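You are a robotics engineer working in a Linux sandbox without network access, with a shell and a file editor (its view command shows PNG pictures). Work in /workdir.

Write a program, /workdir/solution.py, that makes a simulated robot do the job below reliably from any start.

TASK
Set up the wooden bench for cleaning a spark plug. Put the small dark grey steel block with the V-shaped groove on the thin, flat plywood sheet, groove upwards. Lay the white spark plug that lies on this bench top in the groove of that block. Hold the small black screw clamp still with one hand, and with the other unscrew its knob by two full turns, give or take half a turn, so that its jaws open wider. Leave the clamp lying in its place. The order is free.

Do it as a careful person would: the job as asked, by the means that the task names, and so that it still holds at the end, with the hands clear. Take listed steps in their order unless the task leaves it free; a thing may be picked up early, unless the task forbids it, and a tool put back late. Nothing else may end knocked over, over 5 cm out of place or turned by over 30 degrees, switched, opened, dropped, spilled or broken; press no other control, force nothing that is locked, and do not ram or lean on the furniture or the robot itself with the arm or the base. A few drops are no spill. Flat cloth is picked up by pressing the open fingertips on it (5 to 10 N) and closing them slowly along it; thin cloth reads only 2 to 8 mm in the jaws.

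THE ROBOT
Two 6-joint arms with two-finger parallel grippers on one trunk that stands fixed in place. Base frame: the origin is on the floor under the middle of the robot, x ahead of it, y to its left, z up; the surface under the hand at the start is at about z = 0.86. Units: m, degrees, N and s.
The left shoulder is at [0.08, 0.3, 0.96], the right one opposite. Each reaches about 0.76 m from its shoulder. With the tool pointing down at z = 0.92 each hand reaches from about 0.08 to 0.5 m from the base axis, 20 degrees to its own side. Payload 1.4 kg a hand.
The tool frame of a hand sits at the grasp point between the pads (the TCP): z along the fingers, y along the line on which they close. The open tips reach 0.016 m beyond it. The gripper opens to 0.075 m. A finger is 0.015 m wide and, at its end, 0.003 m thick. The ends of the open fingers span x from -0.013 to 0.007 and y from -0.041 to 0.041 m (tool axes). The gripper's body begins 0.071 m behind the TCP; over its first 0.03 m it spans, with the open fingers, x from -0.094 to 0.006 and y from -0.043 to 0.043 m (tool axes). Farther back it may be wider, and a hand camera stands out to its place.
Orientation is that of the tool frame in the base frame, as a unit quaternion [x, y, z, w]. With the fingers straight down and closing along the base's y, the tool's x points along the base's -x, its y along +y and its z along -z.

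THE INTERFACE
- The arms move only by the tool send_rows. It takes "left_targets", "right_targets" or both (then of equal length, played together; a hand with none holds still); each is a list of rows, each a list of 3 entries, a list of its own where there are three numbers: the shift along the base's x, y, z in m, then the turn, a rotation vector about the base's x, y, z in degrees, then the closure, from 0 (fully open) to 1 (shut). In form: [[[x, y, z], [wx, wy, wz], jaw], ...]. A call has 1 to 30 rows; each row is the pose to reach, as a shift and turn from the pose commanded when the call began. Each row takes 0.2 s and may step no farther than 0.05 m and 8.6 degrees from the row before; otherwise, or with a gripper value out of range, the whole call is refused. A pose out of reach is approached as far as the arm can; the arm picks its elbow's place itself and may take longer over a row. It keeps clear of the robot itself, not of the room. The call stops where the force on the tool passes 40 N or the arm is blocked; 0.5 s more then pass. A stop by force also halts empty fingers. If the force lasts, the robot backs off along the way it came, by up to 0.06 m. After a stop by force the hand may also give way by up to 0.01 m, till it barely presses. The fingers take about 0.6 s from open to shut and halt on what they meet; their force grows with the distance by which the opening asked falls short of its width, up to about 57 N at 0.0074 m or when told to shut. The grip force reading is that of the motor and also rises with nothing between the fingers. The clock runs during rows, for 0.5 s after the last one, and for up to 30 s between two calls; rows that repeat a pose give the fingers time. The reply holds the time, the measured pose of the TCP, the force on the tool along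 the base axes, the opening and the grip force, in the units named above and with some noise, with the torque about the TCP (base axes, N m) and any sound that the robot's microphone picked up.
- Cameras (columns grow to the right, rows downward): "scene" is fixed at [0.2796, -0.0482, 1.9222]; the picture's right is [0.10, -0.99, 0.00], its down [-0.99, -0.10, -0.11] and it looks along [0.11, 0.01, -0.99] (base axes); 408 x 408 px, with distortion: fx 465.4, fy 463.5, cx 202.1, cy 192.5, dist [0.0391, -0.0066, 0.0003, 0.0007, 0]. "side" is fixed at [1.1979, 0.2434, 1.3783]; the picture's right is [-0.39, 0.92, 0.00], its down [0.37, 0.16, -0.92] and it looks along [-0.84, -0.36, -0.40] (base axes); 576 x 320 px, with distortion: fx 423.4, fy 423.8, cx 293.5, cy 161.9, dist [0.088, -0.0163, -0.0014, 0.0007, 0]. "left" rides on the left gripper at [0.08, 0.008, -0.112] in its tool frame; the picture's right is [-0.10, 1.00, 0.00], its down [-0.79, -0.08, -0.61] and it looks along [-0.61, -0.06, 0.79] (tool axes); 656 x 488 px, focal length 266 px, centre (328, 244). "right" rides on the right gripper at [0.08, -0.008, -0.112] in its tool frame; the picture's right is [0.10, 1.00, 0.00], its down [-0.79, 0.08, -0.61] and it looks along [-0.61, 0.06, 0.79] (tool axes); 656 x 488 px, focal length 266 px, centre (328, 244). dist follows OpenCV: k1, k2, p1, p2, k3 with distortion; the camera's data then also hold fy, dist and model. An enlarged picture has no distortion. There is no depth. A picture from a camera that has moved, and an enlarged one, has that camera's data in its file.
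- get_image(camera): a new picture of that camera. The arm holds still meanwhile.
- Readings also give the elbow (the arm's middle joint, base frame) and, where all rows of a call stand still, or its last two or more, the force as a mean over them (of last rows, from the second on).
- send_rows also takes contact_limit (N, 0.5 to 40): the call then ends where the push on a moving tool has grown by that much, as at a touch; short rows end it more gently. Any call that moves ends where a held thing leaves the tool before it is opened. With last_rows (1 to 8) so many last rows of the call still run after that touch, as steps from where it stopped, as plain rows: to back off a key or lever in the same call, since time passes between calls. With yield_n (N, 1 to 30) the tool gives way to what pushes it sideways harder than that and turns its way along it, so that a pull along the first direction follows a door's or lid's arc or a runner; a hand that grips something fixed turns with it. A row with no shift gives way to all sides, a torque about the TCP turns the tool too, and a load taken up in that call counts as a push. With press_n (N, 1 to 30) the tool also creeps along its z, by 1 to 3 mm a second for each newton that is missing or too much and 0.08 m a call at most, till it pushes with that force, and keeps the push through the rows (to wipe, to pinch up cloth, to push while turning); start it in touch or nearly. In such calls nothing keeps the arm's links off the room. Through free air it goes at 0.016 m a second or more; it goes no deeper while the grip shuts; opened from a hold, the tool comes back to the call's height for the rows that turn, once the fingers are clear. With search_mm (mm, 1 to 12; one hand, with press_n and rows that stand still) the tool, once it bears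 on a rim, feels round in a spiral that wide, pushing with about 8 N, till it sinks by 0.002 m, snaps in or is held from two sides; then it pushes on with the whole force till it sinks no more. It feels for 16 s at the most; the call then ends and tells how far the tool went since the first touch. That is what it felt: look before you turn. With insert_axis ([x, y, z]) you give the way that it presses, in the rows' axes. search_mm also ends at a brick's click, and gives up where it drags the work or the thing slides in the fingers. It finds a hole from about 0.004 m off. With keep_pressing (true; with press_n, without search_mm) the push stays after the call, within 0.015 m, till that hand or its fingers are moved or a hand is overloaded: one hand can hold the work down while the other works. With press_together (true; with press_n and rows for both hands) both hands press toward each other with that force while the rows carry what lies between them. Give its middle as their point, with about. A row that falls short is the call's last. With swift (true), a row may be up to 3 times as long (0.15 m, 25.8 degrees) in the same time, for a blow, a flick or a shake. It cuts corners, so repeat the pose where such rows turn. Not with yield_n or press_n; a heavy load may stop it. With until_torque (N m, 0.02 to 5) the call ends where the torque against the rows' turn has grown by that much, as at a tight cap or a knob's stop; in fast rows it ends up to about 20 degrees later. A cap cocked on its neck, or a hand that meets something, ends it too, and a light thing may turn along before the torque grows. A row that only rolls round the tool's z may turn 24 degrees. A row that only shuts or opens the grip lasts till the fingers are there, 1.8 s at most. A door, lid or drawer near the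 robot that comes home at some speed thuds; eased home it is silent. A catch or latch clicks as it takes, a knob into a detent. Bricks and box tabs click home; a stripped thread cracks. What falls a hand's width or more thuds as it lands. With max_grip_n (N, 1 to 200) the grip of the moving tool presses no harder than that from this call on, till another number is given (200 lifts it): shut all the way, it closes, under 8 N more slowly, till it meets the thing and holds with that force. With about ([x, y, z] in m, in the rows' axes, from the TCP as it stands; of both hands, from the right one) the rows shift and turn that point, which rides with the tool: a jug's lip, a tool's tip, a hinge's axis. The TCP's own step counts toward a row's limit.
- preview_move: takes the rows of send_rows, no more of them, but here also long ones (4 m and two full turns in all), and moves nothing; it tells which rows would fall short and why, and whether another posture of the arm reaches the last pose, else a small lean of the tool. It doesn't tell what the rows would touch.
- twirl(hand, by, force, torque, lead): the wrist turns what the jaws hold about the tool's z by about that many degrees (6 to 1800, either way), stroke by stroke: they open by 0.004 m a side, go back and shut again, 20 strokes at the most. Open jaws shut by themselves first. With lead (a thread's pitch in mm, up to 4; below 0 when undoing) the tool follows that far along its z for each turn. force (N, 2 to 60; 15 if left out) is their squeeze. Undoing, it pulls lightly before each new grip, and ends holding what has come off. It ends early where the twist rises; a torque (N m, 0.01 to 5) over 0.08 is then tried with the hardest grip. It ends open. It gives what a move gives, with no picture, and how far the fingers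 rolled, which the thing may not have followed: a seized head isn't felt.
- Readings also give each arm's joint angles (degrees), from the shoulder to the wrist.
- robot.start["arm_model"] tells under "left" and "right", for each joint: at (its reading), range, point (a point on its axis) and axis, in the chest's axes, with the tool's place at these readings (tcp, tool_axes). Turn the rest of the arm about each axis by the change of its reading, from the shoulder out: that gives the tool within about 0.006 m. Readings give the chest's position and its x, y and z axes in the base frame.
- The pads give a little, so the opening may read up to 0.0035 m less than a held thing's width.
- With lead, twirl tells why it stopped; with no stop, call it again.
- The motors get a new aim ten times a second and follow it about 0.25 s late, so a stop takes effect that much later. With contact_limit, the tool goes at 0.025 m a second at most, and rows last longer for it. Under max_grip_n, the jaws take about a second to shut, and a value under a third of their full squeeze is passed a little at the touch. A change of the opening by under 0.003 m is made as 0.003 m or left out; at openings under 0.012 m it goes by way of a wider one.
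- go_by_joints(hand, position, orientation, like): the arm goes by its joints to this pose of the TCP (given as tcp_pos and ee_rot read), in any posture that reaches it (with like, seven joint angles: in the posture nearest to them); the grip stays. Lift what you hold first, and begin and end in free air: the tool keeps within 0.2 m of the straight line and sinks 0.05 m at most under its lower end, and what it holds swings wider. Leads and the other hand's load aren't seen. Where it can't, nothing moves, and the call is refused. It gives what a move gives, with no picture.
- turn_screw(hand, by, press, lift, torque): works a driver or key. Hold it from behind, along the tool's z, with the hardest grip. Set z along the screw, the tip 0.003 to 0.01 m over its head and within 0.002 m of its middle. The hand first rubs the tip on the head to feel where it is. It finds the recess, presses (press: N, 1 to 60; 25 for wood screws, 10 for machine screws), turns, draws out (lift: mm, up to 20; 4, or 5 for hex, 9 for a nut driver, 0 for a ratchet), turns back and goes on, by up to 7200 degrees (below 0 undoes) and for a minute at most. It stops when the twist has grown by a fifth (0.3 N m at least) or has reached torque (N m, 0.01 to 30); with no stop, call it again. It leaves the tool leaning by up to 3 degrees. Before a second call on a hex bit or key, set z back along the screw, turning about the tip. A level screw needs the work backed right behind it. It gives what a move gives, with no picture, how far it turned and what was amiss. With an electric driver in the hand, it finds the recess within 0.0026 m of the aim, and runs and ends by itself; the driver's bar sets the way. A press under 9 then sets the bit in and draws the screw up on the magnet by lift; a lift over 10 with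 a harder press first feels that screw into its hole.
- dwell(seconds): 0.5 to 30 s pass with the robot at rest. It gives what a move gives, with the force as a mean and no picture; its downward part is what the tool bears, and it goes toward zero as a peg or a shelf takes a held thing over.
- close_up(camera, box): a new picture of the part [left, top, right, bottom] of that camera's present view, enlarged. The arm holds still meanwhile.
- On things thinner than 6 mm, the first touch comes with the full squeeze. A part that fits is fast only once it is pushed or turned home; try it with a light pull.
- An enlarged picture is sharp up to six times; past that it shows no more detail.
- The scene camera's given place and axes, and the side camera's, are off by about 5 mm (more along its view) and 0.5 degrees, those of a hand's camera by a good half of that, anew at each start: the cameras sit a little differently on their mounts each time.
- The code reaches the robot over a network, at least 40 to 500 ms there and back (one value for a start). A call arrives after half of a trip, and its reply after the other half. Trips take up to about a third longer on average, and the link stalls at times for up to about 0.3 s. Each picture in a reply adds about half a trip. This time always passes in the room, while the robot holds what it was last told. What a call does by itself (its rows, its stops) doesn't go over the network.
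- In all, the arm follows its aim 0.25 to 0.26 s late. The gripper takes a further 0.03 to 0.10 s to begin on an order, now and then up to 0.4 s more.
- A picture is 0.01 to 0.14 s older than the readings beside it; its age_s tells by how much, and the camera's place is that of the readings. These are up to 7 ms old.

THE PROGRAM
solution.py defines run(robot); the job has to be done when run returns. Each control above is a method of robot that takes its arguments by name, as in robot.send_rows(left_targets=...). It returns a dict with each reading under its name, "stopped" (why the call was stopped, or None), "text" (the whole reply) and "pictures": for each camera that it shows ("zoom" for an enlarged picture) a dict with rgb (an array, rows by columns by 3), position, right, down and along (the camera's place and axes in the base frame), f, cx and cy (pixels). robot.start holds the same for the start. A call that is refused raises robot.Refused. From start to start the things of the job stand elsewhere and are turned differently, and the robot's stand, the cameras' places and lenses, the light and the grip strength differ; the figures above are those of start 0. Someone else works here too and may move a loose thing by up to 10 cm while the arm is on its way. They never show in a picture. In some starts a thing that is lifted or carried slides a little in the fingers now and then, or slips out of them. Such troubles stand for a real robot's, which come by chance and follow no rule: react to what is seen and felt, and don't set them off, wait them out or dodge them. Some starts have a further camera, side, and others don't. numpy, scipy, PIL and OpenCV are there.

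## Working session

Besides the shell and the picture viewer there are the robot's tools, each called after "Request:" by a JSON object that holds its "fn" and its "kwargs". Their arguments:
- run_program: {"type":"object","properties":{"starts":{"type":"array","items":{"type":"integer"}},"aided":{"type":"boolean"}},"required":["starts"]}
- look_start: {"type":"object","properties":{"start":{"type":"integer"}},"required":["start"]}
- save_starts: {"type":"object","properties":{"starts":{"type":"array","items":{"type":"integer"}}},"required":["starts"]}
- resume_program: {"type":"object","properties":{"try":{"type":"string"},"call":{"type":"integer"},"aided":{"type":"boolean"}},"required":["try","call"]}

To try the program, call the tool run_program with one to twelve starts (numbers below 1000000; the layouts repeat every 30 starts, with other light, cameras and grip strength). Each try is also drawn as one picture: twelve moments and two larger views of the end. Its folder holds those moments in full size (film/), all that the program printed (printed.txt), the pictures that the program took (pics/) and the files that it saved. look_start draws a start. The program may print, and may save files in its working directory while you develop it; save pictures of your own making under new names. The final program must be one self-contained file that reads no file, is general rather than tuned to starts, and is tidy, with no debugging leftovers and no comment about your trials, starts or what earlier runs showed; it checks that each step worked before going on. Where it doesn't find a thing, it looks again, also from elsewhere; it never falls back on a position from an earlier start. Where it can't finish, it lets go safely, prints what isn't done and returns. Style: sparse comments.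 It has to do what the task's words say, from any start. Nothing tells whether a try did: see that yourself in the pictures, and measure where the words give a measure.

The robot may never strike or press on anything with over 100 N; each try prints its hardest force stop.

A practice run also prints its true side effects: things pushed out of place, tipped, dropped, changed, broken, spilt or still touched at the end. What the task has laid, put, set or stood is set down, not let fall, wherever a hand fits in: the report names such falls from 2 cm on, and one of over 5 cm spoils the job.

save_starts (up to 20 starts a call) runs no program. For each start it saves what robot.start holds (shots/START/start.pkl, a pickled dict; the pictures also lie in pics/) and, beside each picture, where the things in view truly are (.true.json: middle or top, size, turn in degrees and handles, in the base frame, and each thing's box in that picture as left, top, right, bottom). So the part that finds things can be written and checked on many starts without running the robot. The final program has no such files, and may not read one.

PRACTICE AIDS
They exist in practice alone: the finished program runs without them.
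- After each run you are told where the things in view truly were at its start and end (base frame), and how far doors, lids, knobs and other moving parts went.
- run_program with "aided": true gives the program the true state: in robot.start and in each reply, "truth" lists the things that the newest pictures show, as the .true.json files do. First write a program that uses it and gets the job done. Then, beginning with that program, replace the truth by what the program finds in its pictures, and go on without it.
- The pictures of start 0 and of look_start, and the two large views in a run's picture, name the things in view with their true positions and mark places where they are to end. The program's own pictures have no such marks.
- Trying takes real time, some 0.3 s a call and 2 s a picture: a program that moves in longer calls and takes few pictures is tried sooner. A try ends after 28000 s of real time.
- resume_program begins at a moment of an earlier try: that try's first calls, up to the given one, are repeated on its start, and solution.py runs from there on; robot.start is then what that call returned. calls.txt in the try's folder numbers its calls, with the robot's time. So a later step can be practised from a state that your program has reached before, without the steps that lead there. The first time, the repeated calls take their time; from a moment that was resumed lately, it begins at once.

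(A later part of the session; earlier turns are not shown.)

```bash
cd /workdir && cat src/a_geom.py src/b_shapes.py src/c_vision.py
```

```text
"""Set a bench up for cleaning a spark plug: V-block onto the plywood, plug into its groove,
and the screw clamp opened by two turns."""
import itertools
from typing import NamedTuple

import cv2
import numpy as np
from scipy.spatial import ConvexHull
from scipy.spatial.transform import Rotation

MM = 0.001
UP = np.array([0.0, 0.0, 1.0])


class Failed(Exception):
    """A step could not be done."""


# ---------------------------------------------------------------- poses (4 x 4 matrices)

def unit(v):
    v = np.asarray(v, float)
    return v / np.maximum(np.linalg.norm(v, axis=-1, keepdims=True), 1e-12)


def pose(position=(0, 0, 0), rotation=None):
    T = np.eye(4)
    T[:3, 3] = position
    if rotation is not None:
        T[:3, :3] = rotation
    return T


def turn(rotvec):
    return cv2.Rodrigues(np.asarray(rotvec, float))[0]


def rotvec(R):
    return Rotation.from_matrix(R[:3, :3]).as_rotvec()


def spin(axis, degrees):
    return pose(rotation=turn(np.eye(3)['xyz'.index(axis)] * np.radians(degrees)))


def shift(x=0.0, y=0.0, z=0.0):
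    return pose((x, y, z))


def inverse(T):
    return pose(-T[:3, :3].T @ T[:3, 3], T[:3, :3].T)


def apply(T, points):
    return np.asarray(points) @ T[:3, :3].T + T[:3, 3]


def nudged(T, step):
    """T shifted by step[:3] and turned about its own origin by step[3:], both in the outer axes."""
    return pose(T[:3, 3] + step[:3], turn(step[3:]) @ T[:3, :3])


def difference(A, B):
    """The step that nudges B to A."""
    return np.r_[A[:3, 3] - B[:3, 3], rotvec(A[:3, :3] @ B[:3, :3].T)]


def all_nudged(poses, steps):
    return [nudged(T, step) for T, step in zip(poses, steps.reshape(-1, 6))]


def differences(these, those):
    return np.concatenate([difference(A, B) for A, B in zip(these, those)])


def distance(A, B):
    """Metres and degrees between two poses."""
    step = difference(A, B)
    return np.linalg.norm(step[:3]), np.degrees(np.linalg.norm(step[3:]))


def heading(T):
    return np.degrees(np.arctan2(T[1, 0], T[0, 0]))


def tilt(T):
    return np.degrees(np.arccos(np.clip(T[2, 2], -1, 1)))


def skew(v):
    return np.array([[0, -v[2], v[1]], [v[2], 0, -v[0]], [-v[1], v[0], 0]])


# ---------------------------------------------------------------- shapes (drawn in mm)

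DARK, WHITE, SHINY, STEEL = range(4)


def bevelled_box(low, high, bevel, steps=1):
    low, high = np.array(low, float), np.array(high, float)
    ways = [w for w in itertools.product(range(steps + 1), repeat=3) if sum(w) == steps]
    return np.array([np.where(side, high - bevel, low + bevel) + (2 * np.array(side) - 1) * bevel * way
                     for side in itertools.product((0, 1), repeat=3) for way in unit(ways)])


def rod(profile, sides=16, y=0.0, phase=0.0):
    """Rings of (x, radius) round an axis along x."""
    angles = np.radians(phase) + np.arange(sides) * 2 * np.pi / sides
    return np.array([[x, y + r * np.cos(a), r * np.sin(a)] for x, r in profile for a in angles])


class Shape:
    """Convex parts (corners, tone, whether creases show) with points sampled along their edges.

    error is how far the real edges may lie from the drawn ones."""

    def __init__(self, parts, spacing=2.0, error=0.3):
        self.hulls, self.error, rows = [], error, []
        for corners, tone, creased in parts:
            hull = ConvexHull(corners)
            faces = hull.equations
            self.hulls.append(np.unique(faces.round(5), axis=0) * [1, 1, 1, MM])
            for i, neighbours in enumerate(hull.neighbors):
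                for j in neighbours[neighbours > i]:
                    bend = faces[i, :3] @ faces[j, :3]
                    if bend > 0.9999:
                        continue
                    a, b = corners[np.intersect1d(hull.simplices[i], hull.simplices[j])]
                    count = max(1, round(np.linalg.norm(b - a) / spacing))
                    rows += [np.r_[(a + (b - a) * (k + 0.5) / count) * MM, unit(b - a), faces[i, :3],
                                   faces[j, :3], tone, creased and bend < 0.87] for k in range(count)]
        rows = np.array(rows)
        for a, b in ((6, 9), (9, 6)):
            outside = rows[:, a:a + 3]
            inward = unit(outside * (outside * rows[:, b:b + 3]).sum(1, keepdims=True) - rows[:, b:b + 3])
            probes = np.c_[rows[:, :3] + 0.1 * MM * (outside + inward), np.ones(len(rows))]
            rows = rows[np.all([(probes @ hull.T).max(1) > 0 for hull in self.hulls], 0)]
        self.points, self.along, self.face_a, self.face_b = (rows[:, k:k + 3] for k in (0, 3, 6, 9))
        self.tone, self.creased = rows[:, 12].astype(int), rows[:, 13] > 0
        self.corners = np.vstack([part[0] for part in parts]) * MM

    def hit(self, eye, targets, reach=1.0):
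        """Whether the rays from the eye meet the shape within reach times the way to the targets."""
        rays, met = targets - eye, np.zeros(len(targets), bool)
        for hull in self.hulls:
            gap, rate = hull[:, :3] @ eye + hull[:, 3], rays @ hull[:, :3].T
            at = -gap / np.where(np.abs(rate) < 1e-12, 1e-12, rate)
            enter = np.where(rate < 0, at, 0).max(1)
            met |= enter < np.minimum(np.where(rate >= 0, at, np.inf).min(1), reach)
        return met

    def edges(self, eye, up):
        """The edge points seen from the eye: places, outward directions, tones, and which are outline."""
        sight = unit(eye - self.points)
        front_a, front_b = (self.face_a * sight).sum(1) > 0, (self.face_b * sight).sum(1) > 0
        keep = np.flatnonzero((front_a != front_b) | (front_a & self.creased))
        points, a, b, front_a, front_b, tone = (v[keep] for v in (self.points, self.face_a, self.face_b,
                                                                  front_a, front_b, self.tone))
        # Steel looks grey where it faces up; its other faces mirror the bench.
        grey_a, grey_b = (front & (tone == STEEL) & (face @ up > 0.5) for front, face in ((front_a, a), (front_b, b)))
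        ridge = front_a & front_b & (grey_a != grey_b)
        out = unit(np.cross(self.along[keep], sight[keep]))
        away = np.where(ridge[:, None], (b - a) * np.where(grey_a, 1, -1)[:, None], a + b)
        out *= np.where((out * away).sum(1) < 0, -1, 1)[:, None]
        seen = ~self.hit(eye, points + 0.2 * MM * unit(a + b))
        outline = ridge | (front_a != front_b) & ~self.hit(eye, points + 0.7 * MM * out, np.inf)
        tone = np.where(outline, np.where((tone == STEEL) & (grey_a == grey_b), DARK, tone), SHINY)
        return points[seen], out[seen], tone[seen], outline[seen]


BENCH_Z = 0.86
SHEET_SIZE = np.array([285, 205, 6]) * MM
BLOCK_SIZE = np.array([50, 22, 26]) * MM
STAND_SIZE = np.array([160, 75, 75]) * MM
SCREW_Y, KNOB_END, PITCH = 27 * MM, -83 * MM, 3 * MM

# The block and the sheet have their origin in the middle of the foot; the groove runs along x.
BLOCK = Shape([(np.array([[x, s * y, z] for x in (-25, 25) for y, z in ((0, 0), (11, 0), (11, 26), (0, 15))]), STEEL, True)
               for s in (-1, 1)], 1.5)
SHEET = Shape([(bevelled_box((-142.5, -102.5, 0), (142.5, 102.5, 6), 0.3), WHITE, False)], 6, 1.0)
# The plug has its origin in the middle of the hexagon; x points to the terminal.
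PLUG = Shape([(rod([(-26, 6.2), (-8.5, 6.2)]), DARK, False),
              (rod([(-8.5, 9.2), (-7.5, 10.4), (7.5, 10.4), (8.5, 9.2)], 6), SHINY, True),
              (rod([(8.5, 5.7), (41.5, 5.6)]), WHITE, False),
              (rod([(41.5, 2.5), (48.5, 2.5)]), SHINY, False)], 1.5)
# The clamp has its origin in the middle of the frame; the knob is at -x.
FRAME = Shape([(bevelled_box((-55, -37, -9), (55, -21, 9), 2.8), DARK, True),
               (bevelled_box((-55, -21, -9), (-39, 37, 9), 2.8), DARK, True),
               (bevelled_box((41, -21, -9), (55, 37, 9), 2.8), DARK, True),
               (rod([(-58, 4.2), (3, 4.2)], y=27), DARK, False)])
SCREW = Shape([(rod([(-83, 7.6), (-82, 8.5), (-60, 8.5), (-59, 7.6)], y=27), DARK, False),
               (rod([(14.5, 7), (15.5, 8), (19.5, 8), (20.5, 7)], y=27), SHINY, False)], 1.0)
STAND = Shape([(bevelled_box((-80, -37.5, 0), (80, 37.5, 75), 8, 4), WHITE, False)], 4, 1.0)

# A finger's cross-sections in the tool's axes: z, least x, greatest x, thickness.
FINGER = np.array([(16, -4, 4, 2), (14, -6.8, 5.8, 2.7), (5, -12.5, 6, 4.4), (-7, -20.5, 6, 6.3), (-20, -29.5, 6, 9),
                   (-38, -43, 6.5, 14), (-55, -70, 6.5, 22), (-56, -90, 6.5, 22), (-71, -90, 6.5, 22)])


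def finger_parts(width, count=len(FINGER) - 1, grown=0.0):
    return [np.array([[x, side * (width / MM / 2 + y), z + grown * (z > 15)] for z, least, most, thick in FINGER[k:k + 2]
                      for x in (least - grown, most + grown) for y in (-grown, thick + grown)])
            for side in (-1, 1) for k in range(count)]


FINGER_TIPS = Shape([(part, DARK, False) for part in finger_parts(0.075, 4)], 1.0)
HAND_BODY = [bevelled_box((-96, -48, -102), (9, 48, -69), 1), bevelled_box((-98, -32, -215), (-12, 32, -100), 8)]


# ---------------------------------------------------------------- pictures

CONTRAST = {DARK: np.float32([0.6, 0.4, 0]), WHITE: np.float32([0, -0.3, -0.7]), STEEL: np.float32([1.2, 0, -0.8])}

WARMTH = np.float32([1, 0, -1])


class View:
    """A picture without distortion, and its camera's pose (x right, y down, z along)."""

    def __init__(self, picture, camera=None):
        self.f, self.centre = picture['f'], np.array([picture['cx'], picture['cy']])
        self.rgb = picture['rgb']
        if 'dist' in picture:
            lens = np.array([[self.f, 0, self.centre[0]], [0, picture['fy'], self.centre[1]], [0, 0, 1]])
            ideal = lens.copy()
            ideal[1, 1] = self.f
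            self.rgb = cv2.undistort(self.rgb, lens, np.asarray(picture['dist'], float), None, ideal)
        axes = np.array([picture['right'], picture['down'], picture['along']]).T
        self.pose = pose(picture['position'], Rotation.from_matrix(axes).as_matrix())
        self.size = np.array(self.rgb.shape[1::-1])
        self.level = np.log(self.rgb.astype(np.float32) + 25)
        self.covered = np.zeros(self.rgb.shape[:2], np.uint8)
        self.camera, self.cache = camera, {}

    def pixels(self, points):
        """Pixels of points that are given in the camera's axes."""
        return self.centre - 0.5 + self.f * points[..., :2] / np.maximum(points[..., 2:], 1e-3)

    def levelled(self, camera, middle, radius, grain):
        """What the camera at that pose shows round a point, redrawn as if it looked straight down."""
        eye, count = camera[:3, 3], int(radius / grain)
        steps = (np.arange(2 * count) + 0.5 - count) * grain
        across, down = np.meshgrid(steps, steps)
        points = apply(inverse(camera), middle + np.stack([across, -down, 0 * down], -1))
        at = self.pixels(points).astype(np.float32)
        rgb = cv2.remap(self.rgb, at[..., 0], at[..., 1], cv2.INTER_LINEAR, borderMode=cv2.BORDER_REPLICATE)
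        view = View(dict(rgb=rgb, f=(eye[2] - middle[2]) / grain, position=eye,
                         cx=count + (eye[0] - middle[0]) / grain, cy=count - (eye[1] - middle[1]) / grain,
                         right=(1, 0, 0), down=(0, -1, 0), along=(0, 0, -1)))
        view.covered[~(self.shows(at.reshape(-1, 2)).reshape(across.shape) & (points[..., 2] > 0.02))] = 1
        return view

    def cover(self, corners):
        """Mark what a convex body (camera's axes) hides."""
        corners = corners[corners[:, 2] > 0.015]
        if len(corners) >= 3:
            at = np.clip(self.pixels(corners), -20000, 20000).round().astype(np.int32)
            cv2.fillConvexPoly(self.covered, cv2.convexHull(at), 1)

    def shows(self, pixels, margin=3):
        inside = ((pixels >= margin) & (pixels < self.size - 1 - margin)).all(-1)
        u, v = np.clip(pixels, 0, self.size - 1).astype(int).T
        return inside & (self.covered[v, u] == 0)

    def slopes(self, blur):
        if blur not in self.cache:
            smooth = cv2.GaussianBlur(self.level, (0, 0), blur)
            self.cache[blur] = [cv2.Sobel(smooth, -1, 1 - k, k, scale=blur * 2.5 / 8) for k in (0, 1)]
        return self.cache[blur]

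    def edges(self, shape, T, screens=()):
        """The edges of a shape at T (camera's axes), behind screens that are (shape, pose) too."""
        points, out, tones, outline = shape.edges(inverse(T)[:3, 3], (self.pose @ T)[2, :3])
        points, out = apply(T, points), out @ T[:3, :3].T
        free = points[:, 2] > 0.02
        for other, place in screens:
            back = inverse(place)
            free &= ~other.hit(back[:3, 3], apply(back, points), 1 - 1.5 * MM / max(T[2, 3], 0.05))
        at = self.pixels(points)
        return Edges(points, at, unit(self.pixels(points + 0.1 * MM * out) - at), tones, outline, free)


class Edges(NamedTuple):
    points: np.ndarray
    pixels: np.ndarray
    normals: np.ndarray
    tones: np.ndarray
    outline: np.ndarray
    free: np.ndarray

    def only(self, keep):
        return Edges(*(values[keep] for values in self))


class Group:
    """Shapes that are fitted together, and fixed screens (shape, pose) that may hide them."""

    def __init__(self, view, shapes, screens=()):
        self.view, self.shapes, self.screens = view, shapes, list(screens)

    def edges(self, poses):
        placed = list(zip(self.shapes, poses))
        return [self.view.edges(*one, placed[:k] + placed[k + 1:] + self.screens) for k, one in enumerate(placed)]

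    def outline(self, poses):
        edges = Edges(*map(np.concatenate, zip(*self.edges(poses))))
        return edges.only(edges.outline & edges.free)

    def agreement(self, poses):
        """For each shape: how well the picture shows its outline (0 to 1), and the share of it that is in sight."""
        results = []
        for whole in self.edges(poses):
            edges = whole.only(self.view.shows(whole.pixels) & whole.outline & whole.free)
            if len(edges.points) < 10:
                results.append((0.0, 0.0))
                continue
            pixel = self.view.f * MM / edges.points[:, 2].mean()
            steps = np.linspace(-1, 1, 5) * max(0.8, 0.4 * pixel)
            strength = profiles(self.view, edges, steps, 1.0 if pixel < 3 else 1.5)[0].max(1)
            results.append((strength.mean(), len(edges.points) / whole.outline.sum()))
        return np.array(results).T

    def fit(self, poses, priors, covariance, reaches):
        """Refine the poses so that the edges meet the picture's, searching the given mm to each side.

        priors and covariance tell what is expected. Returns the poses and their covariance."""
        stiffness = known = np.linalg.inv(covariance)
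        for reach in reaches:
            clues = [(slice(6 * k, 6 * k + 6), Clues(self.view, shape, T, edges, reach))
                     for k, (shape, T, edges) in enumerate(zip(self.shapes, poses, self.edges(poses)))
                     if (self.view.shows(edges.pixels) & edges.free).sum() >= 10]
            step, drawn = np.zeros(len(known)), stiffness @ differences(priors, poses)
            for soft in (0.8, 0.6, 0.45):
                known, pull = stiffness.copy(), drawn.copy()
                for slot, clue in clues:
                    weight, aim = clue.weigh(step[slot], soft)
                    known[slot, slot] += clue.rate.T @ (weight[:, None] * clue.rate)
                    pull[slot] += clue.rate.T @ (weight * aim)
                step = np.linalg.solve(known, pull)
            poses = all_nudged(poses, step)
        return poses, np.linalg.inv(known)


def edge_strength(across, along, tone):
    """0 to 1: how much the slopes across and along an edge look like the rim of a part with that tone."""
    size = np.sqrt((across ** 2).mean(-1))
    clean = size ** 2 / (size ** 2 + 3 * (along ** 2).mean(-1) + 1e-8)
    if tone != SHINY:
        size = np.maximum(across @ CONTRAST[tone], 0)
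    return clean * size / (size + 0.1)


def profiles(view, edges, steps, blur):
    """Edge strength and plain contrast at the given steps along each normal."""
    normals, tones = edges.normals, edges.tones
    where = (edges.pixels[:, None] + normals[:, None] * steps[:, None]).astype(np.float32)
    du, dv = (cv2.remap(s, where[..., 0], where[..., 1], cv2.INTER_LINEAR) for s in view.slopes(blur))
    nu, nv = normals[:, None, :1], normals[:, None, 1:]
    across, along = du * nu + dv * nv, du * nv - dv * nu
    strength = np.zeros(across.shape[:2])
    for tone in np.unique(tones):
        strength[tones == tone] = edge_strength(across[tones == tone], along[tones == tone], tone)
    return strength, np.sqrt((across ** 2).sum(-1))


class Clues:
    """Where the picture has edges near those of a shape at T, and how these move with the pose."""

    def __init__(self, view, shape, T, edges, reach):
        edges = edges.only(view.shows(edges.pixels) & edges.free)
        points, normals = edges.points, edges.normals
        pixel = view.f * MM / points[:, 2].mean()
        self.width = width = max(reach * pixel, 1.2)
        steps = np.linspace(-1.6, 1.6, 25) * width
        strength, contrast = profiles(view, edges, steps, 1.0 if width < 6 else 1.5 if width < 12 else 2.5)
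        before, here, after = contrast[:, :-2], contrast[:, 1:-1], contrast[:, 2:]
        self.merit = strength[:, 1:-1] * ((here >= before) & (here > after))
        self.places = steps[1:-1] + (steps[1] - steps[0]) * np.clip(
            0.5 * (before - after) / np.minimum(before - 2 * here + after, -1e-9), -0.5, 0.5)
        lever = np.c_[normals, -(normals * points[:, :2]).sum(1) / points[:, 2]] * view.f / points[:, 2:]
        self.rate = np.c_[lever, np.cross(points - T[:3, 3], lever)]
        error = max(0.12 * width, shape.error * pixel, 0.4)
        self.trust = np.where(edges.outline, 1, 0.4) * min(0.3, 25 / len(points)) / error ** 2

    def weigh(self, step, soft):
        """Weights and aims (pixels along the normals) once the pose has made that step."""
        votes = self.merit ** 2 * np.exp(-0.5 * ((self.places - (self.rate @ step)[:, None]) / (soft * self.width)) ** 2)
        total = votes.sum(1)
        return self.trust * total / (total + 0.1), (votes * self.places).sum(1) / (total + 1e-9)


def on_wood(view, edges):
    """The share of a small shape's outline that has warm wood outside it and a solid of its own tone inside."""
    depths, tones = np.array([2.5, -2.5, -5, -8])[:, None, None] * MM, edges.tones
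    places = edges.pixels + edges.normals * view.f * depths / edges.points[:, 2:]
    use = view.shows(places.reshape(-1, 2)).reshape(4, -1).all(0) & (tones != SHINY)
    if use.sum() < 10:
        return 0.0
    if 'wood' not in view.cache:
        view.cache['wood'] = np.percentile(view.level[view.covered == 0][::7] @ WARMTH, 75), cv2.blur(view.level, (3, 3))
    wood, smooth = view.cache['wood']
    levels = smooth[tuple(places[:, use].round().astype(int).T[::-1])]
    contrast = ((levels[:, :1] - levels[:, 1:]) * np.array([CONTRAST[tone] for tone in tones[use]])[:, None]).sum(2)
    return np.mean((levels[:, 0] @ WARMTH > 0.45 * wood) * np.clip(contrast.min(1) / 0.2, 0, 1))


def search(view, outlines, radius, count, cell=1.0):
    """Slide the outlines over the picture by radius pixels at most, in steps of cell pixels.

    Returns the best as (score, the outline's number, pixel shift)."""
    size = np.round(view.size / cell).astype(int)
    scale = size / view.size
    small = cv2.GaussianBlur(cv2.resize(view.level, tuple(size), interpolation=cv2.INTER_AREA), (0, 0), 0.7)
    du, dv = (cv2.Sobel(small, -1, 1 - k, k, scale=0.3) for k in (0, 1))
    hidden = cv2.resize(view.covered, tuple(size), interpolation=cv2.INTER_NEAREST) > 0
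    span = int(min(radius / cell, size.max())) + 1
    maps, found = {}, []

    def strength(tone, way):
        if (tone, way) not in maps:
            nu, nv = np.float32(np.cos(way * np.pi / 12)), np.float32(np.sin(way * np.pi / 12))
            plain = edge_strength(du * nu + dv * nv, du * nv - dv * nu, tone)
            wide = 0.5 * (plain + cv2.dilate(plain, np.ones((3, 3), np.uint8)))
            wide = np.where(hidden, 0.2, wide - 0.7 * cv2.blur(plain, (15, 15))).astype(np.float32)
            maps[tone, way] = np.pad(wide, 2 * span, constant_values=0.15)
        return maps[tone, way]

    for number, (_, at, normals, tones, _, _) in enumerate(outlines):
        cells = np.round((at + 0.5) * scale - 0.5).astype(int) + span
        use = np.flatnonzero(((cells >= 0) & (cells < size + 2 * span)).all(1))
        if len(use) < 10:
            continue
        use = use[np.linspace(0, len(use) - 1, min(len(use), 150)).astype(int)]
        ways = np.round(np.arctan2(normals[:, 1], normals[:, 0]) * 12 / np.pi).astype(int) % 24
        score = np.zeros((2 * span + 1, 2 * span + 1), np.float32)
        for k in use:
            u, v = cells[k]
            score += strength(tones[k], ways[k])[v:v + 2 * span + 1, u:u + 2 * span + 1]
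        for _ in range(2):
            v, u = np.unravel_index(score.argmax(), score.shape)
            found.append((score[v, u] / len(use), number, (np.array([u, v]) - span) / scale))
            score[max(0, v - 6):v + 7, max(0, u - 6):u + 7] = -np.inf
    return sorted(found, key=lambda f: -f[0])[:count]
```

```bash
cd /workdir && cat src/d_chain.py src/e_belief.py src/f_room.py src/g_arm.py
```

```text
# ---------------------------------------------------------------- kinematics

class Chain:
    """An arm's six joints; the methods take and give batches."""

    def __init__(self, start, hand):
        model, chest = start['arm_model'][hand], np.array(start['chest position'])
        self.real = [k for k, axis in enumerate(model['axis']) if np.linalg.norm(axis) > 0.5]
        self.zero = np.radians(model['at'])[self.real]
        self.axes = unit(np.array(model['axis'])[self.real])
        self.points = np.array(model['point'])[self.real] + chest
        self.low, self.high = np.radians(model['range'])[self.real].T
        self.tool = pose(model['tcp'] + chest, Rotation.from_matrix(np.transpose(model['tool_axes'])).as_matrix())
        self.skews = [skew(axis) for axis in self.axes]

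    def forward(self, q):
        """Tool poses, joint places and joint axes."""
        q = np.atleast_2d(q) - self.zero
        R, t = np.tile(np.eye(3), (len(q), 1, 1)), np.zeros((len(q), 3))
        points, axes = [], []
        for angle, point, axis, K in zip(q.T, self.points, self.axes, self.skews):
            points.append(R @ point + t)
            axes.append(R @ axis)
            R = R @ (np.eye(3) + np.sin(angle)[:, None, None] * K + (1 - np.cos(angle))[:, None, None] * (K @ K))
            t = points[-1] - R @ point
        T = np.tile(np.eye(4), (len(q), 1, 1))
        T[:, :3, :3], T[:, :3, 3] = R, t
        return T @ self.tool, np.stack(points, 1), np.stack(axes, 1)

    def pose(self, q):
        return self.forward(q)[0][0]

    def solve(self, targets, seed=None, margin=0.0, offset=0.0):
        """Joint angles for the tool poses, and which of them are reached with the margin to every limit."""
        targets = np.reshape(targets, (-1, 4, 4))
        if seed is None:
            seed = self.guess(targets)
        q = np.broadcast_to(seed, (len(targets), 6)).copy()
        todo = np.arange(len(q))
        for _ in range(30):
            T, points, axes = self.forward(q[todo])
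            twist = Rotation.from_matrix(targets[todo, :3, :3] @ T[:, :3, :3].transpose(0, 2, 1)).as_rotvec()
            miss = np.c_[targets[todo, :3, 3] - T[:, :3, 3], 0.2 * twist]
            far = np.linalg.norm(miss, axis=1) > 2e-5
            J = np.concatenate([np.cross(axes, T[:, None, :3, 3] - points), 0.2 * axes], 2)[far]
            todo = todo[far]
            if not len(todo):
                break
            step = np.linalg.solve(J @ J.transpose(0, 2, 1) + 2e-5 * np.eye(6), J @ miss[far, :, None])[..., 0]
            step *= np.minimum(1, 0.5 / np.abs(step).max(1, keepdims=True))
            q[todo] = np.clip(q[todo] + step, self.low + offset + margin, self.high + offset - margin)
        reached = np.ones(len(q), bool)
        reached[todo] = False
        return q, reached

    def guess(self, targets):
        """Seeds with the elbow up and the shoulder turned towards the wrist."""
        wrist = apply(inverse(self.tool), self.points[5]) * [1, 1, 0] + [0, 0, -0.2]
        away = targets[:, :3, :3] @ wrist + targets[:, :3, 3] - self.points[0]
        q = np.tile(np.radians([0, 30, 80, 40, 90, 0]), (len(targets), 1))
        q[:, 0] = np.arctan2(away[:, 1], away[:, 0]) * self.axes[0, 2]
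        T = self.forward(q)[0]
        local = T[:, :3, :3].transpose(0, 2, 1) @ targets[:, :3, :3]
        roll = np.arctan2(local[:, 1, 0] - local[:, 0, 1], local[:, 0, 0] + local[:, 1, 1])
        q[:, 5] = np.clip(roll * np.sign(self.axes[5] @ self.tool[:3, 2]), -1.9, 1.9)
        return q


# ---------------------------------------------------------------- what is believed

HANDS = ('left', 'right')
MOUNTS = {hand: pose((0.08, 0.008 * side, -0.112),
                     Rotation.from_euler('ZX', [90 + 5.6 * side, -37.75], degrees=True).as_matrix())
          for hand, side in zip(HANDS, (1, -1))}
SHAPES = dict(block=BLOCK, sheet=SHEET, plug=PLUG, clamp=FRAME, screw=SCREW, stand=STAND)


def spread(mm, degrees):
    return np.r_[np.broadcast_to(mm, 3) * MM, np.radians(np.broadcast_to(degrees, 3))]


PLAY = spread(0.8, 0.25)
LYING = spread((6, 6, 0.4), (0.3, 0.3, 6))


class Belief:
    """A Kalman filter over the errors of the cameras and arms and the poses of the things.

    A thing's pose is kept in the axes of its parent: the room (None), a hand or another thing."""

    def __init__(self, chains):
        self.chains, self.anchors, self.parents = chains, {}, {}
        spreads = {camera: spread(7, 0.6) for camera in ('scene', 'side')}
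        for hand in HANDS:
            spreads[hand, 'joints'] = np.radians([0.8, 0.8, 0.8, 3, 2.5, 2.5])
            spreads[hand, 'base'] = spread(12, 0.5)
            spreads[hand, 'mount'] = spread(3.5, 0.3)
            spreads[hand, 'play'] = PLAY
        spreads.update({name: np.zeros(6) for name in SHAPES})
        self.slots = {key: slice(6 * k, 6 * k + 6) for k, key in enumerate(spreads)}
        self.x = np.zeros(6 * len(spreads))
        self.P = np.diag(np.concatenate(list(spreads.values())) ** 2)
        self.q = {hand: chains[hand].zero for hand in HANDS}
        self.last_look = dict(self.q)

    def __getitem__(self, key):
        return self.x[self.slots[key]]

    def __contains__(self, name):
        return name in self.anchors

    def base(self, hand):
        pivot = shift(0.45, 0, 0.9)
        return nudged(pivot, self[hand, 'base']) @ inverse(pivot)

    def tool(self, hand):
        """Where the hand truly is."""
        return nudged(self.base(hand) @ self.chains[hand].pose(self.q[hand] + self[hand, 'joints']), self[hand, 'play'])

    def bodies(self, hand, q):
        """True tool poses and joint places for a batch of joint readings."""
        T, points, _ = self.chains[hand].forward(q + self[hand, 'joints'])
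        T = self.base(hand) @ T
        T[:, :3, 3] += self[hand, 'play'][:3]
        T[:, :3, :3] = turn(self[hand, 'play'][3:]) @ T[:, :3, :3]
        return T, apply(self.base(hand), points)

    def solve(self, hand, targets, seed=None, margin=np.radians(6)):
        """The joint readings at which the hand truly is at the targets, and which are reached."""
        T, errors = np.array(targets).reshape(-1, 4, 4), self[hand, 'joints']
        T[:, :3, 3] -= self[hand, 'play'][:3]
        T[:, :3, :3] = turn(-self[hand, 'play'][3:]) @ T[:, :3, :3]
        q, reached = self.chains[hand].solve(inverse(self.base(hand)) @ T, None if seed is None else seed + errors,
                                             margin, errors)
        return q - errors, reached

    def place(self, name):
        """The pose of a thing or a hand in the room."""
        if name is None:
            return np.eye(4)
        if name in HANDS:
            return self.tool(name)
        return self.place(self.parents[name]) @ self.local(name)

    def local(self, name):
        return nudged(self.anchors[name], self[name])

    def camera(self, view):
        if view.camera in HANDS:
            return self.tool(view.camera) @ nudged(MOUNTS[view.camera], self[view.camera, 'mount'])
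        return nudged(view.pose, self[view.camera])

    def put(self, name, T, sigma, parent=None):
        """Start anew with a thing, at a pose in its parent's axes."""
        slot = self.slots[name]
        self.anchors[name], self.parents[name] = T, parent
        self.x[slot] = self.P[slot] = self.P[:, slot] = 0
        self.P[slot, slot] = np.diag(sigma ** 2)

    def forget(self, name):
        self.anchors.pop(name, None)

    def loosen(self, name, sigma):
        slot = self.slots[name]
        self.P[slot, slot] += np.diag(sigma ** 2)

    def note_look(self, hand):
        """The play in the joints changes as the arm moves."""
        keep = np.exp(-np.abs(self.q[hand] - self.last_look[hand]).max() / np.radians(25))
        slot = self.slots[hand, 'play']
        self.x[slot] *= keep
        self.P[slot] *= keep
        self.P[:, slot] *= keep
        self.loosen((hand, 'play'), PLAY * np.sqrt(1 - keep ** 2))
        self.last_look[hand] = self.q[hand]

    def expect(self, view, names):
        """The poses of things or hands in the view's axes, their slopes over the state, and their covariance."""
        def seen():
            back = inverse(self.camera(view))
            return [back @ self.place(name) for name in names]

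        poses, slopes, links = seen(), np.zeros((6 * len(names), len(self.x))), {view.camera, *names}
        for _ in range(2):
            links |= {self.parents.get(link) for link in links}
        for key, slot in self.slots.items():
            for k in range(slot.start, slot.stop) if (key if isinstance(key, str) else key[0]) in links else ():
                self.x[k] += 1e-5
                slopes[:, k] = differences(seen(), poses) / 1e-5
                self.x[k] -= 1e-5
        return poses, slopes, slopes @ self.P @ slopes.T + np.diag(np.tile(spread(0.12, 0.08), len(names)) ** 2)

    def doubt(self, view, name):
        """How far across a view a thing may be from where it is expected (one sigma, m)."""
        return np.sqrt(np.linalg.eigvalsh(self.expect(view, [name])[2][:2, :2])[-1])

    def inside_sheet(self, T):
        """How far a pose lies within the sheet's outline."""
        return (SHEET_SIZE / 2 - np.abs(apply(inverse(self.place('sheet')), T[:3, 3])))[:2].min()

    def learn(self, expected, poses, covariance):
        """Take in a fit that began from what expect gave."""
        priors, slopes, before = expected
        gain = self.P @ slopes.T @ np.linalg.inv(before)
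        self.x += gain @ differences(poses, priors)
        self.P -= gain @ (before - covariance) @ gain.T
        self.P = (self.P + self.P.T) / 2


# ---------------------------------------------------------------- keeping clear

# Balls that fill a finger (z, the x of each, offset from the pad, radius) and the rest of a hand, in mm.
FINGER_BALLS = np.array([(x, y, z, r) for z, xs, y, r in (
    (14, (-4, 4), 1.5, 2), (5, (-9, 3), 2, 3), (-7, (-17, 2), 3, 4), (-20, (-25, -12, 1), 4, 5),
    (-34, (-34, -17, -1), 6, 7), (-48, (-48, -25, -3), 9, 10), (-63, (-80, -55, -30, -5), 11, 12)) for x in xs])
HAND_BALLS = np.array([(x, y, -85, 18) for x in (-78, -44, -10) for y in (-30, 0, 30)] +
                      [(-44, 0, -118, 32), (-44, 0, -150, 32), (-44, 0, -185, 36), (-80, 0, -108, 20),
                       (15, 0, -122, 12), (48, 0, -122, 12), (84, 0, -119, 24)])
TIPS = 6


def hand_balls(width):
    """Centres and radii in the tool's axes; the fingertips' come first."""
    fingers = [(x, side * (width / MM / 2 + y), z, r) for x, y, z, r in FINGER_BALLS for side in (-1, 1)]
    balls = np.vstack([fingers, HAND_BALLS]) * MM
    return balls[:, :3], balls[:, 3]


def arm_balls(belief, hand, q, width):
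    """Centres (a batch) and radii of the balls that fill a hand and its arm."""
    T, joints = belief.bodies(hand, np.atleast_2d(q))
    centres, radii = hand_balls(width)
    centres = centres @ T[:, :3, :3].transpose(0, 2, 1) + T[:, None, :3, 3]
    links = [joints[:, a] + (joints[:, a + 1] - joints[:, a]) * s
             for a, steps in ((1, (0.3, 0.65)), (2, (0, 0.2, 0.4, 0.6, 0.8)), (3, (0, 1))) for s in steps]
    return np.concatenate([centres, np.stack(links, 1)], 1), np.r_[radii, [0.045] * len(links)]


def box_round(T, corners):
    low, high = corners.min(0), corners.max(0)
    return T @ pose((low + high) / 2), (high - low) / 2


def box_distance(box, points):
    T, half = box
    out = np.abs(apply(inverse(T), points)) - half
    return np.linalg.norm(np.maximum(out, 0), axis=-1) + np.minimum(out.max(-1), 0)


class Room:
    """The obstacles for one hand, as they are believed to stand now."""

    def __init__(self, belief, hand, without=(), other=None):
        """other: joint readings and opening of the other arm, if it is to be minded."""
        self.belief, self.hand = belief, hand
        self.boxes = [box_round(belief.place(name), shape.corners) for name, shape in SHAPES.items()
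                      if name in belief and name not in without and belief.parents[name] not in HANDS]
        # Tall tools stand along the back of the bench and lean over it; the robot's own shelf is behind.
        back = belief.place('stand')[0, 3] if 'stand' in belief else 0.5
        for low, high in (((back + 0.08, -1, 0.8), (2, 1, 1.1)), ((back + 0.04, -1, 0.99), (2, 0.2, 1.1)),
                          ((-0.2, -0.45, 0.7), (0.19, 0.45, 0.9))):
            self.boxes.append(box_round(np.eye(4), np.array([low, high])))
        self.other = None
        if other is not None:
            centres, radii = arm_balls(belief, HANDS[hand == 'left'], *other)
            self.other = centres[0], radii

    def distances(self, centres, radii):
        gaps = centres[..., 2] - BENCH_Z
        for box in self.boxes:
            gaps = np.minimum(gaps, box_distance(box, centres))
        if self.other is not None:
            others, sizes = self.other
            squares = (centres ** 2).sum(-1)[..., None] - 2 * centres @ others.T + (others ** 2).sum(-1)
            gaps = np.minimum(gaps, (np.sqrt(np.maximum(squares, 0)) - sizes).min(-1))
        return gaps - radii

    def clearance(self, q, width, tips=0.0):
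        """The least gap between the arm and anything else; the fingertips' gap counts as larger by tips."""
        gaps = self.distances(*arm_balls(self.belief, self.hand, q, width))
        gaps[:, :2 * TIPS] += tips
        gaps[:, 2 * TIPS:2 * TIPS + 6] += tips / 2
        return gaps.min(1)

    def route(self, start, goal, width):
        """Joint waypoints from start to goal through free air (two random trees that meet)."""
        ends = np.array([start, goal])
        tight = np.minimum(self.clearance(ends, width) - 3 * MM, 25 * MM)

        def free(a, b):
            q = np.linspace(a, b, 2 + int(np.abs(b - a).max() / 0.03))
            need = np.minimum((tight + 0.08 * np.abs(q[:, None] - ends).max(2)).min(1), 25 * MM)
            return (self.clearance(q, width) > need).all()

        random, chain = np.random.default_rng(0), self.belief.chains[self.hand]
        low = np.maximum(ends.min(0) - 0.6, chain.low + 0.1)
        high = np.minimum(ends.max(0) + 0.6, chain.high - 0.1)
        trees = [[[start]], [[goal]]]
        for count in range(800):
            grown, facing = trees[count % 2], trees[1 - count % 2]
            aim = random.uniform(low, high)
            branch = min(grown, key=lambda path: np.linalg.norm(path[-1] - aim))
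            if count:
                node = branch[-1] + unit(aim - branch[-1]) * random.uniform(0.1, 0.7)
                node = np.clip(node, np.minimum(low, branch[-1]), np.maximum(high, branch[-1]))
                if not free(branch[-1], node):
                    continue
                branch = branch + [node]
                grown.append(branch)
            meeting = min(facing, key=lambda path: np.linalg.norm(path[-1] - branch[-1]))
            if free(branch[-1], meeting[-1]):
                path = (branch + meeting[::-1])[::1 - 2 * (count % 2)]
                break
        else:
            raise Failed(f'the {self.hand} arm finds no free way')
        for _ in range(60 if len(path) > 2 else 0):
            i, j = np.sort(random.choice(len(path) - 1, 2, replace=False))
            a, b = (path[k] + (path[k + 1] - path[k]) * random.uniform() for k in (i, j))
            if free(a, b):
                path = path[:i + 1] + [a, b] + path[j + 1:]


# ---------------------------------------------------------------- moving an arm

OPEN = 0.075
STICTION = np.radians([0.17, 0.55, 0.3, 0.3, 0.25, 0.22])


class Arm:
    """Moves a soft arm along joint paths, leading each joint by its sag and its friction."""

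    def __init__(self, robot, belief, hand):
        self.robot, self.belief, self.hand, self.chain = robot, belief, hand, belief.chains[hand]
        self.aim, self.sag, self.lead = self.chain.zero, np.zeros(6), np.zeros(6)
        self.asked = self.width = OPEN
        self.other = None

    @property
    def q(self):
        return self.belief.q[self.hand]

    @property
    def tool(self):
        return self.belief.tool(self.hand)

    def locate(self, T, seed):
        self.belief.q[self.hand] = self.chain.solve(T, seed, -0.1)[0][0]

    def read(self, reply):
        self.width = reply[f'{self.hand}_width']
        self.reading = pose(reply[f'{self.hand}_tcp_pos'], Rotation.from_quat(reply[f'{self.hand}_ee_rot']).as_matrix())
        self.locate(self.reading, np.radians(reply[f'{self.hand}_joint angles'])[self.chain.real])

    def paced(self, path, pace):
        """Joint angles for the rows along a path, eased in and out."""
        fine = np.vstack([np.linspace(a, b, 1 + int(np.abs(b - a).max() / 0.03), endpoint=False)
                          for a, b in zip(path, path[1:])] + [path[-1]])
        T = self.chain.forward(fine)[0]
        turns = Rotation.from_matrix(T[1:, :3, :3] @ T[:-1, :3, :3].transpose(0, 2, 1)).magnitude()
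        steps = np.max([np.linalg.norm(np.diff(T[:, :3, 3], axis=0), axis=1) / 0.03, turns / np.radians(6),
                        np.abs(np.diff(fine, axis=0)).max(1) / np.radians(7)], 0)
        length = np.r_[0, np.cumsum(steps + 1e-9)] / pace
        ramp = min(2.0, length[-1] / 2)
        count = int(length[-1] + ramp) + 2
        speed = np.minimum(np.minimum(np.arange(count) + 1, count - 0.5 - np.arange(count)), 3)
        return np.array([np.interp(np.cumsum(speed) / speed.sum() * length[-1], length, joint) for joint in fine.T]).T

    def send(self, aims, **options):
        """Play commanded joint angles as rows. Raises Failed where the robot stops them."""
        while len(aims):
            begin = self.chain.pose(self.aim)
            steps = np.array([difference(T, begin) for T in self.chain.forward(aims[:30])[0]])
            count = np.argmax(np.r_[np.linalg.norm(steps[:, 3:], axis=1), np.pi] > 2.5)
            rows = [[step[:3].tolist(), np.degrees(step[3:]).tolist(), 1 - self.asked / OPEN] for step in steps[:count]]
            reply = self.robot.send_rows(**{f'{self.hand}_targets': rows}, **options)
            self.aim, aims = aims[count - 1], aims[count:]
            self.read(reply)
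            self.other.read(reply)
            if reply['stopped']:
                self.aim, self.lead = self.q + self.sag, np.zeros(6)
                raise Failed(f"the {self.hand} arm was stopped: {reply['stopped']}")

    def follow(self, path, pace=1.0, free=True, **options):
        """Go along joint waypoints. free: nothing is touched, so what the arm lags by is its sag."""
        points = self.paced(np.vstack([self.q, path]), pace)
        slack = self.aim - self.q - self.sag - self.lead
        aims, last = [], self.q
        for point, rest in zip(points, np.linspace(1, 0, len(points) + 1)[1:]):
            self.lead = np.clip(self.lead + 4 * (point - last), -STICTION, STICTION)
            aims.append(point + self.sag + self.lead + rest * slack)
            last = point
        self.send(np.array(aims + aims[-1:]), **options)
        if free:
            self.sag = np.clip(self.aim - self.q - self.lead, -0.02, 0.02)

    def solve(self, target):
        q, reached = self.belief.solve(self.hand, target, self.q, np.radians(2))
        if not reached.all():
            raise Failed(f'the {self.hand} arm cannot reach its pose')
        return q

    def slide(self, target, pace=0.4, free=True, **options):
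        """Go straight to a pose."""
        step = difference(target, self.tool)
        self.follow(self.solve([nudged(self.tool, s * step) for s in np.linspace(0, 1, 7)[1:]]), pace, free, **options)

    def settle(self, target, within=0.7 * MM, tries=4):
        """Creep on until the hand is at the pose; returns what is left."""
        for _ in range(tries + 1):
            miss, angle = distance(target, self.tool)
            if miss < within and angle < 1.5 or _ == tries:
                return miss
            self.follow(self.solve(target), 0.4)

    def jaws(self, width, force=200):
        self.asked = width
        self.send(np.array([self.aim] * 2), max_grip_n=force)
```

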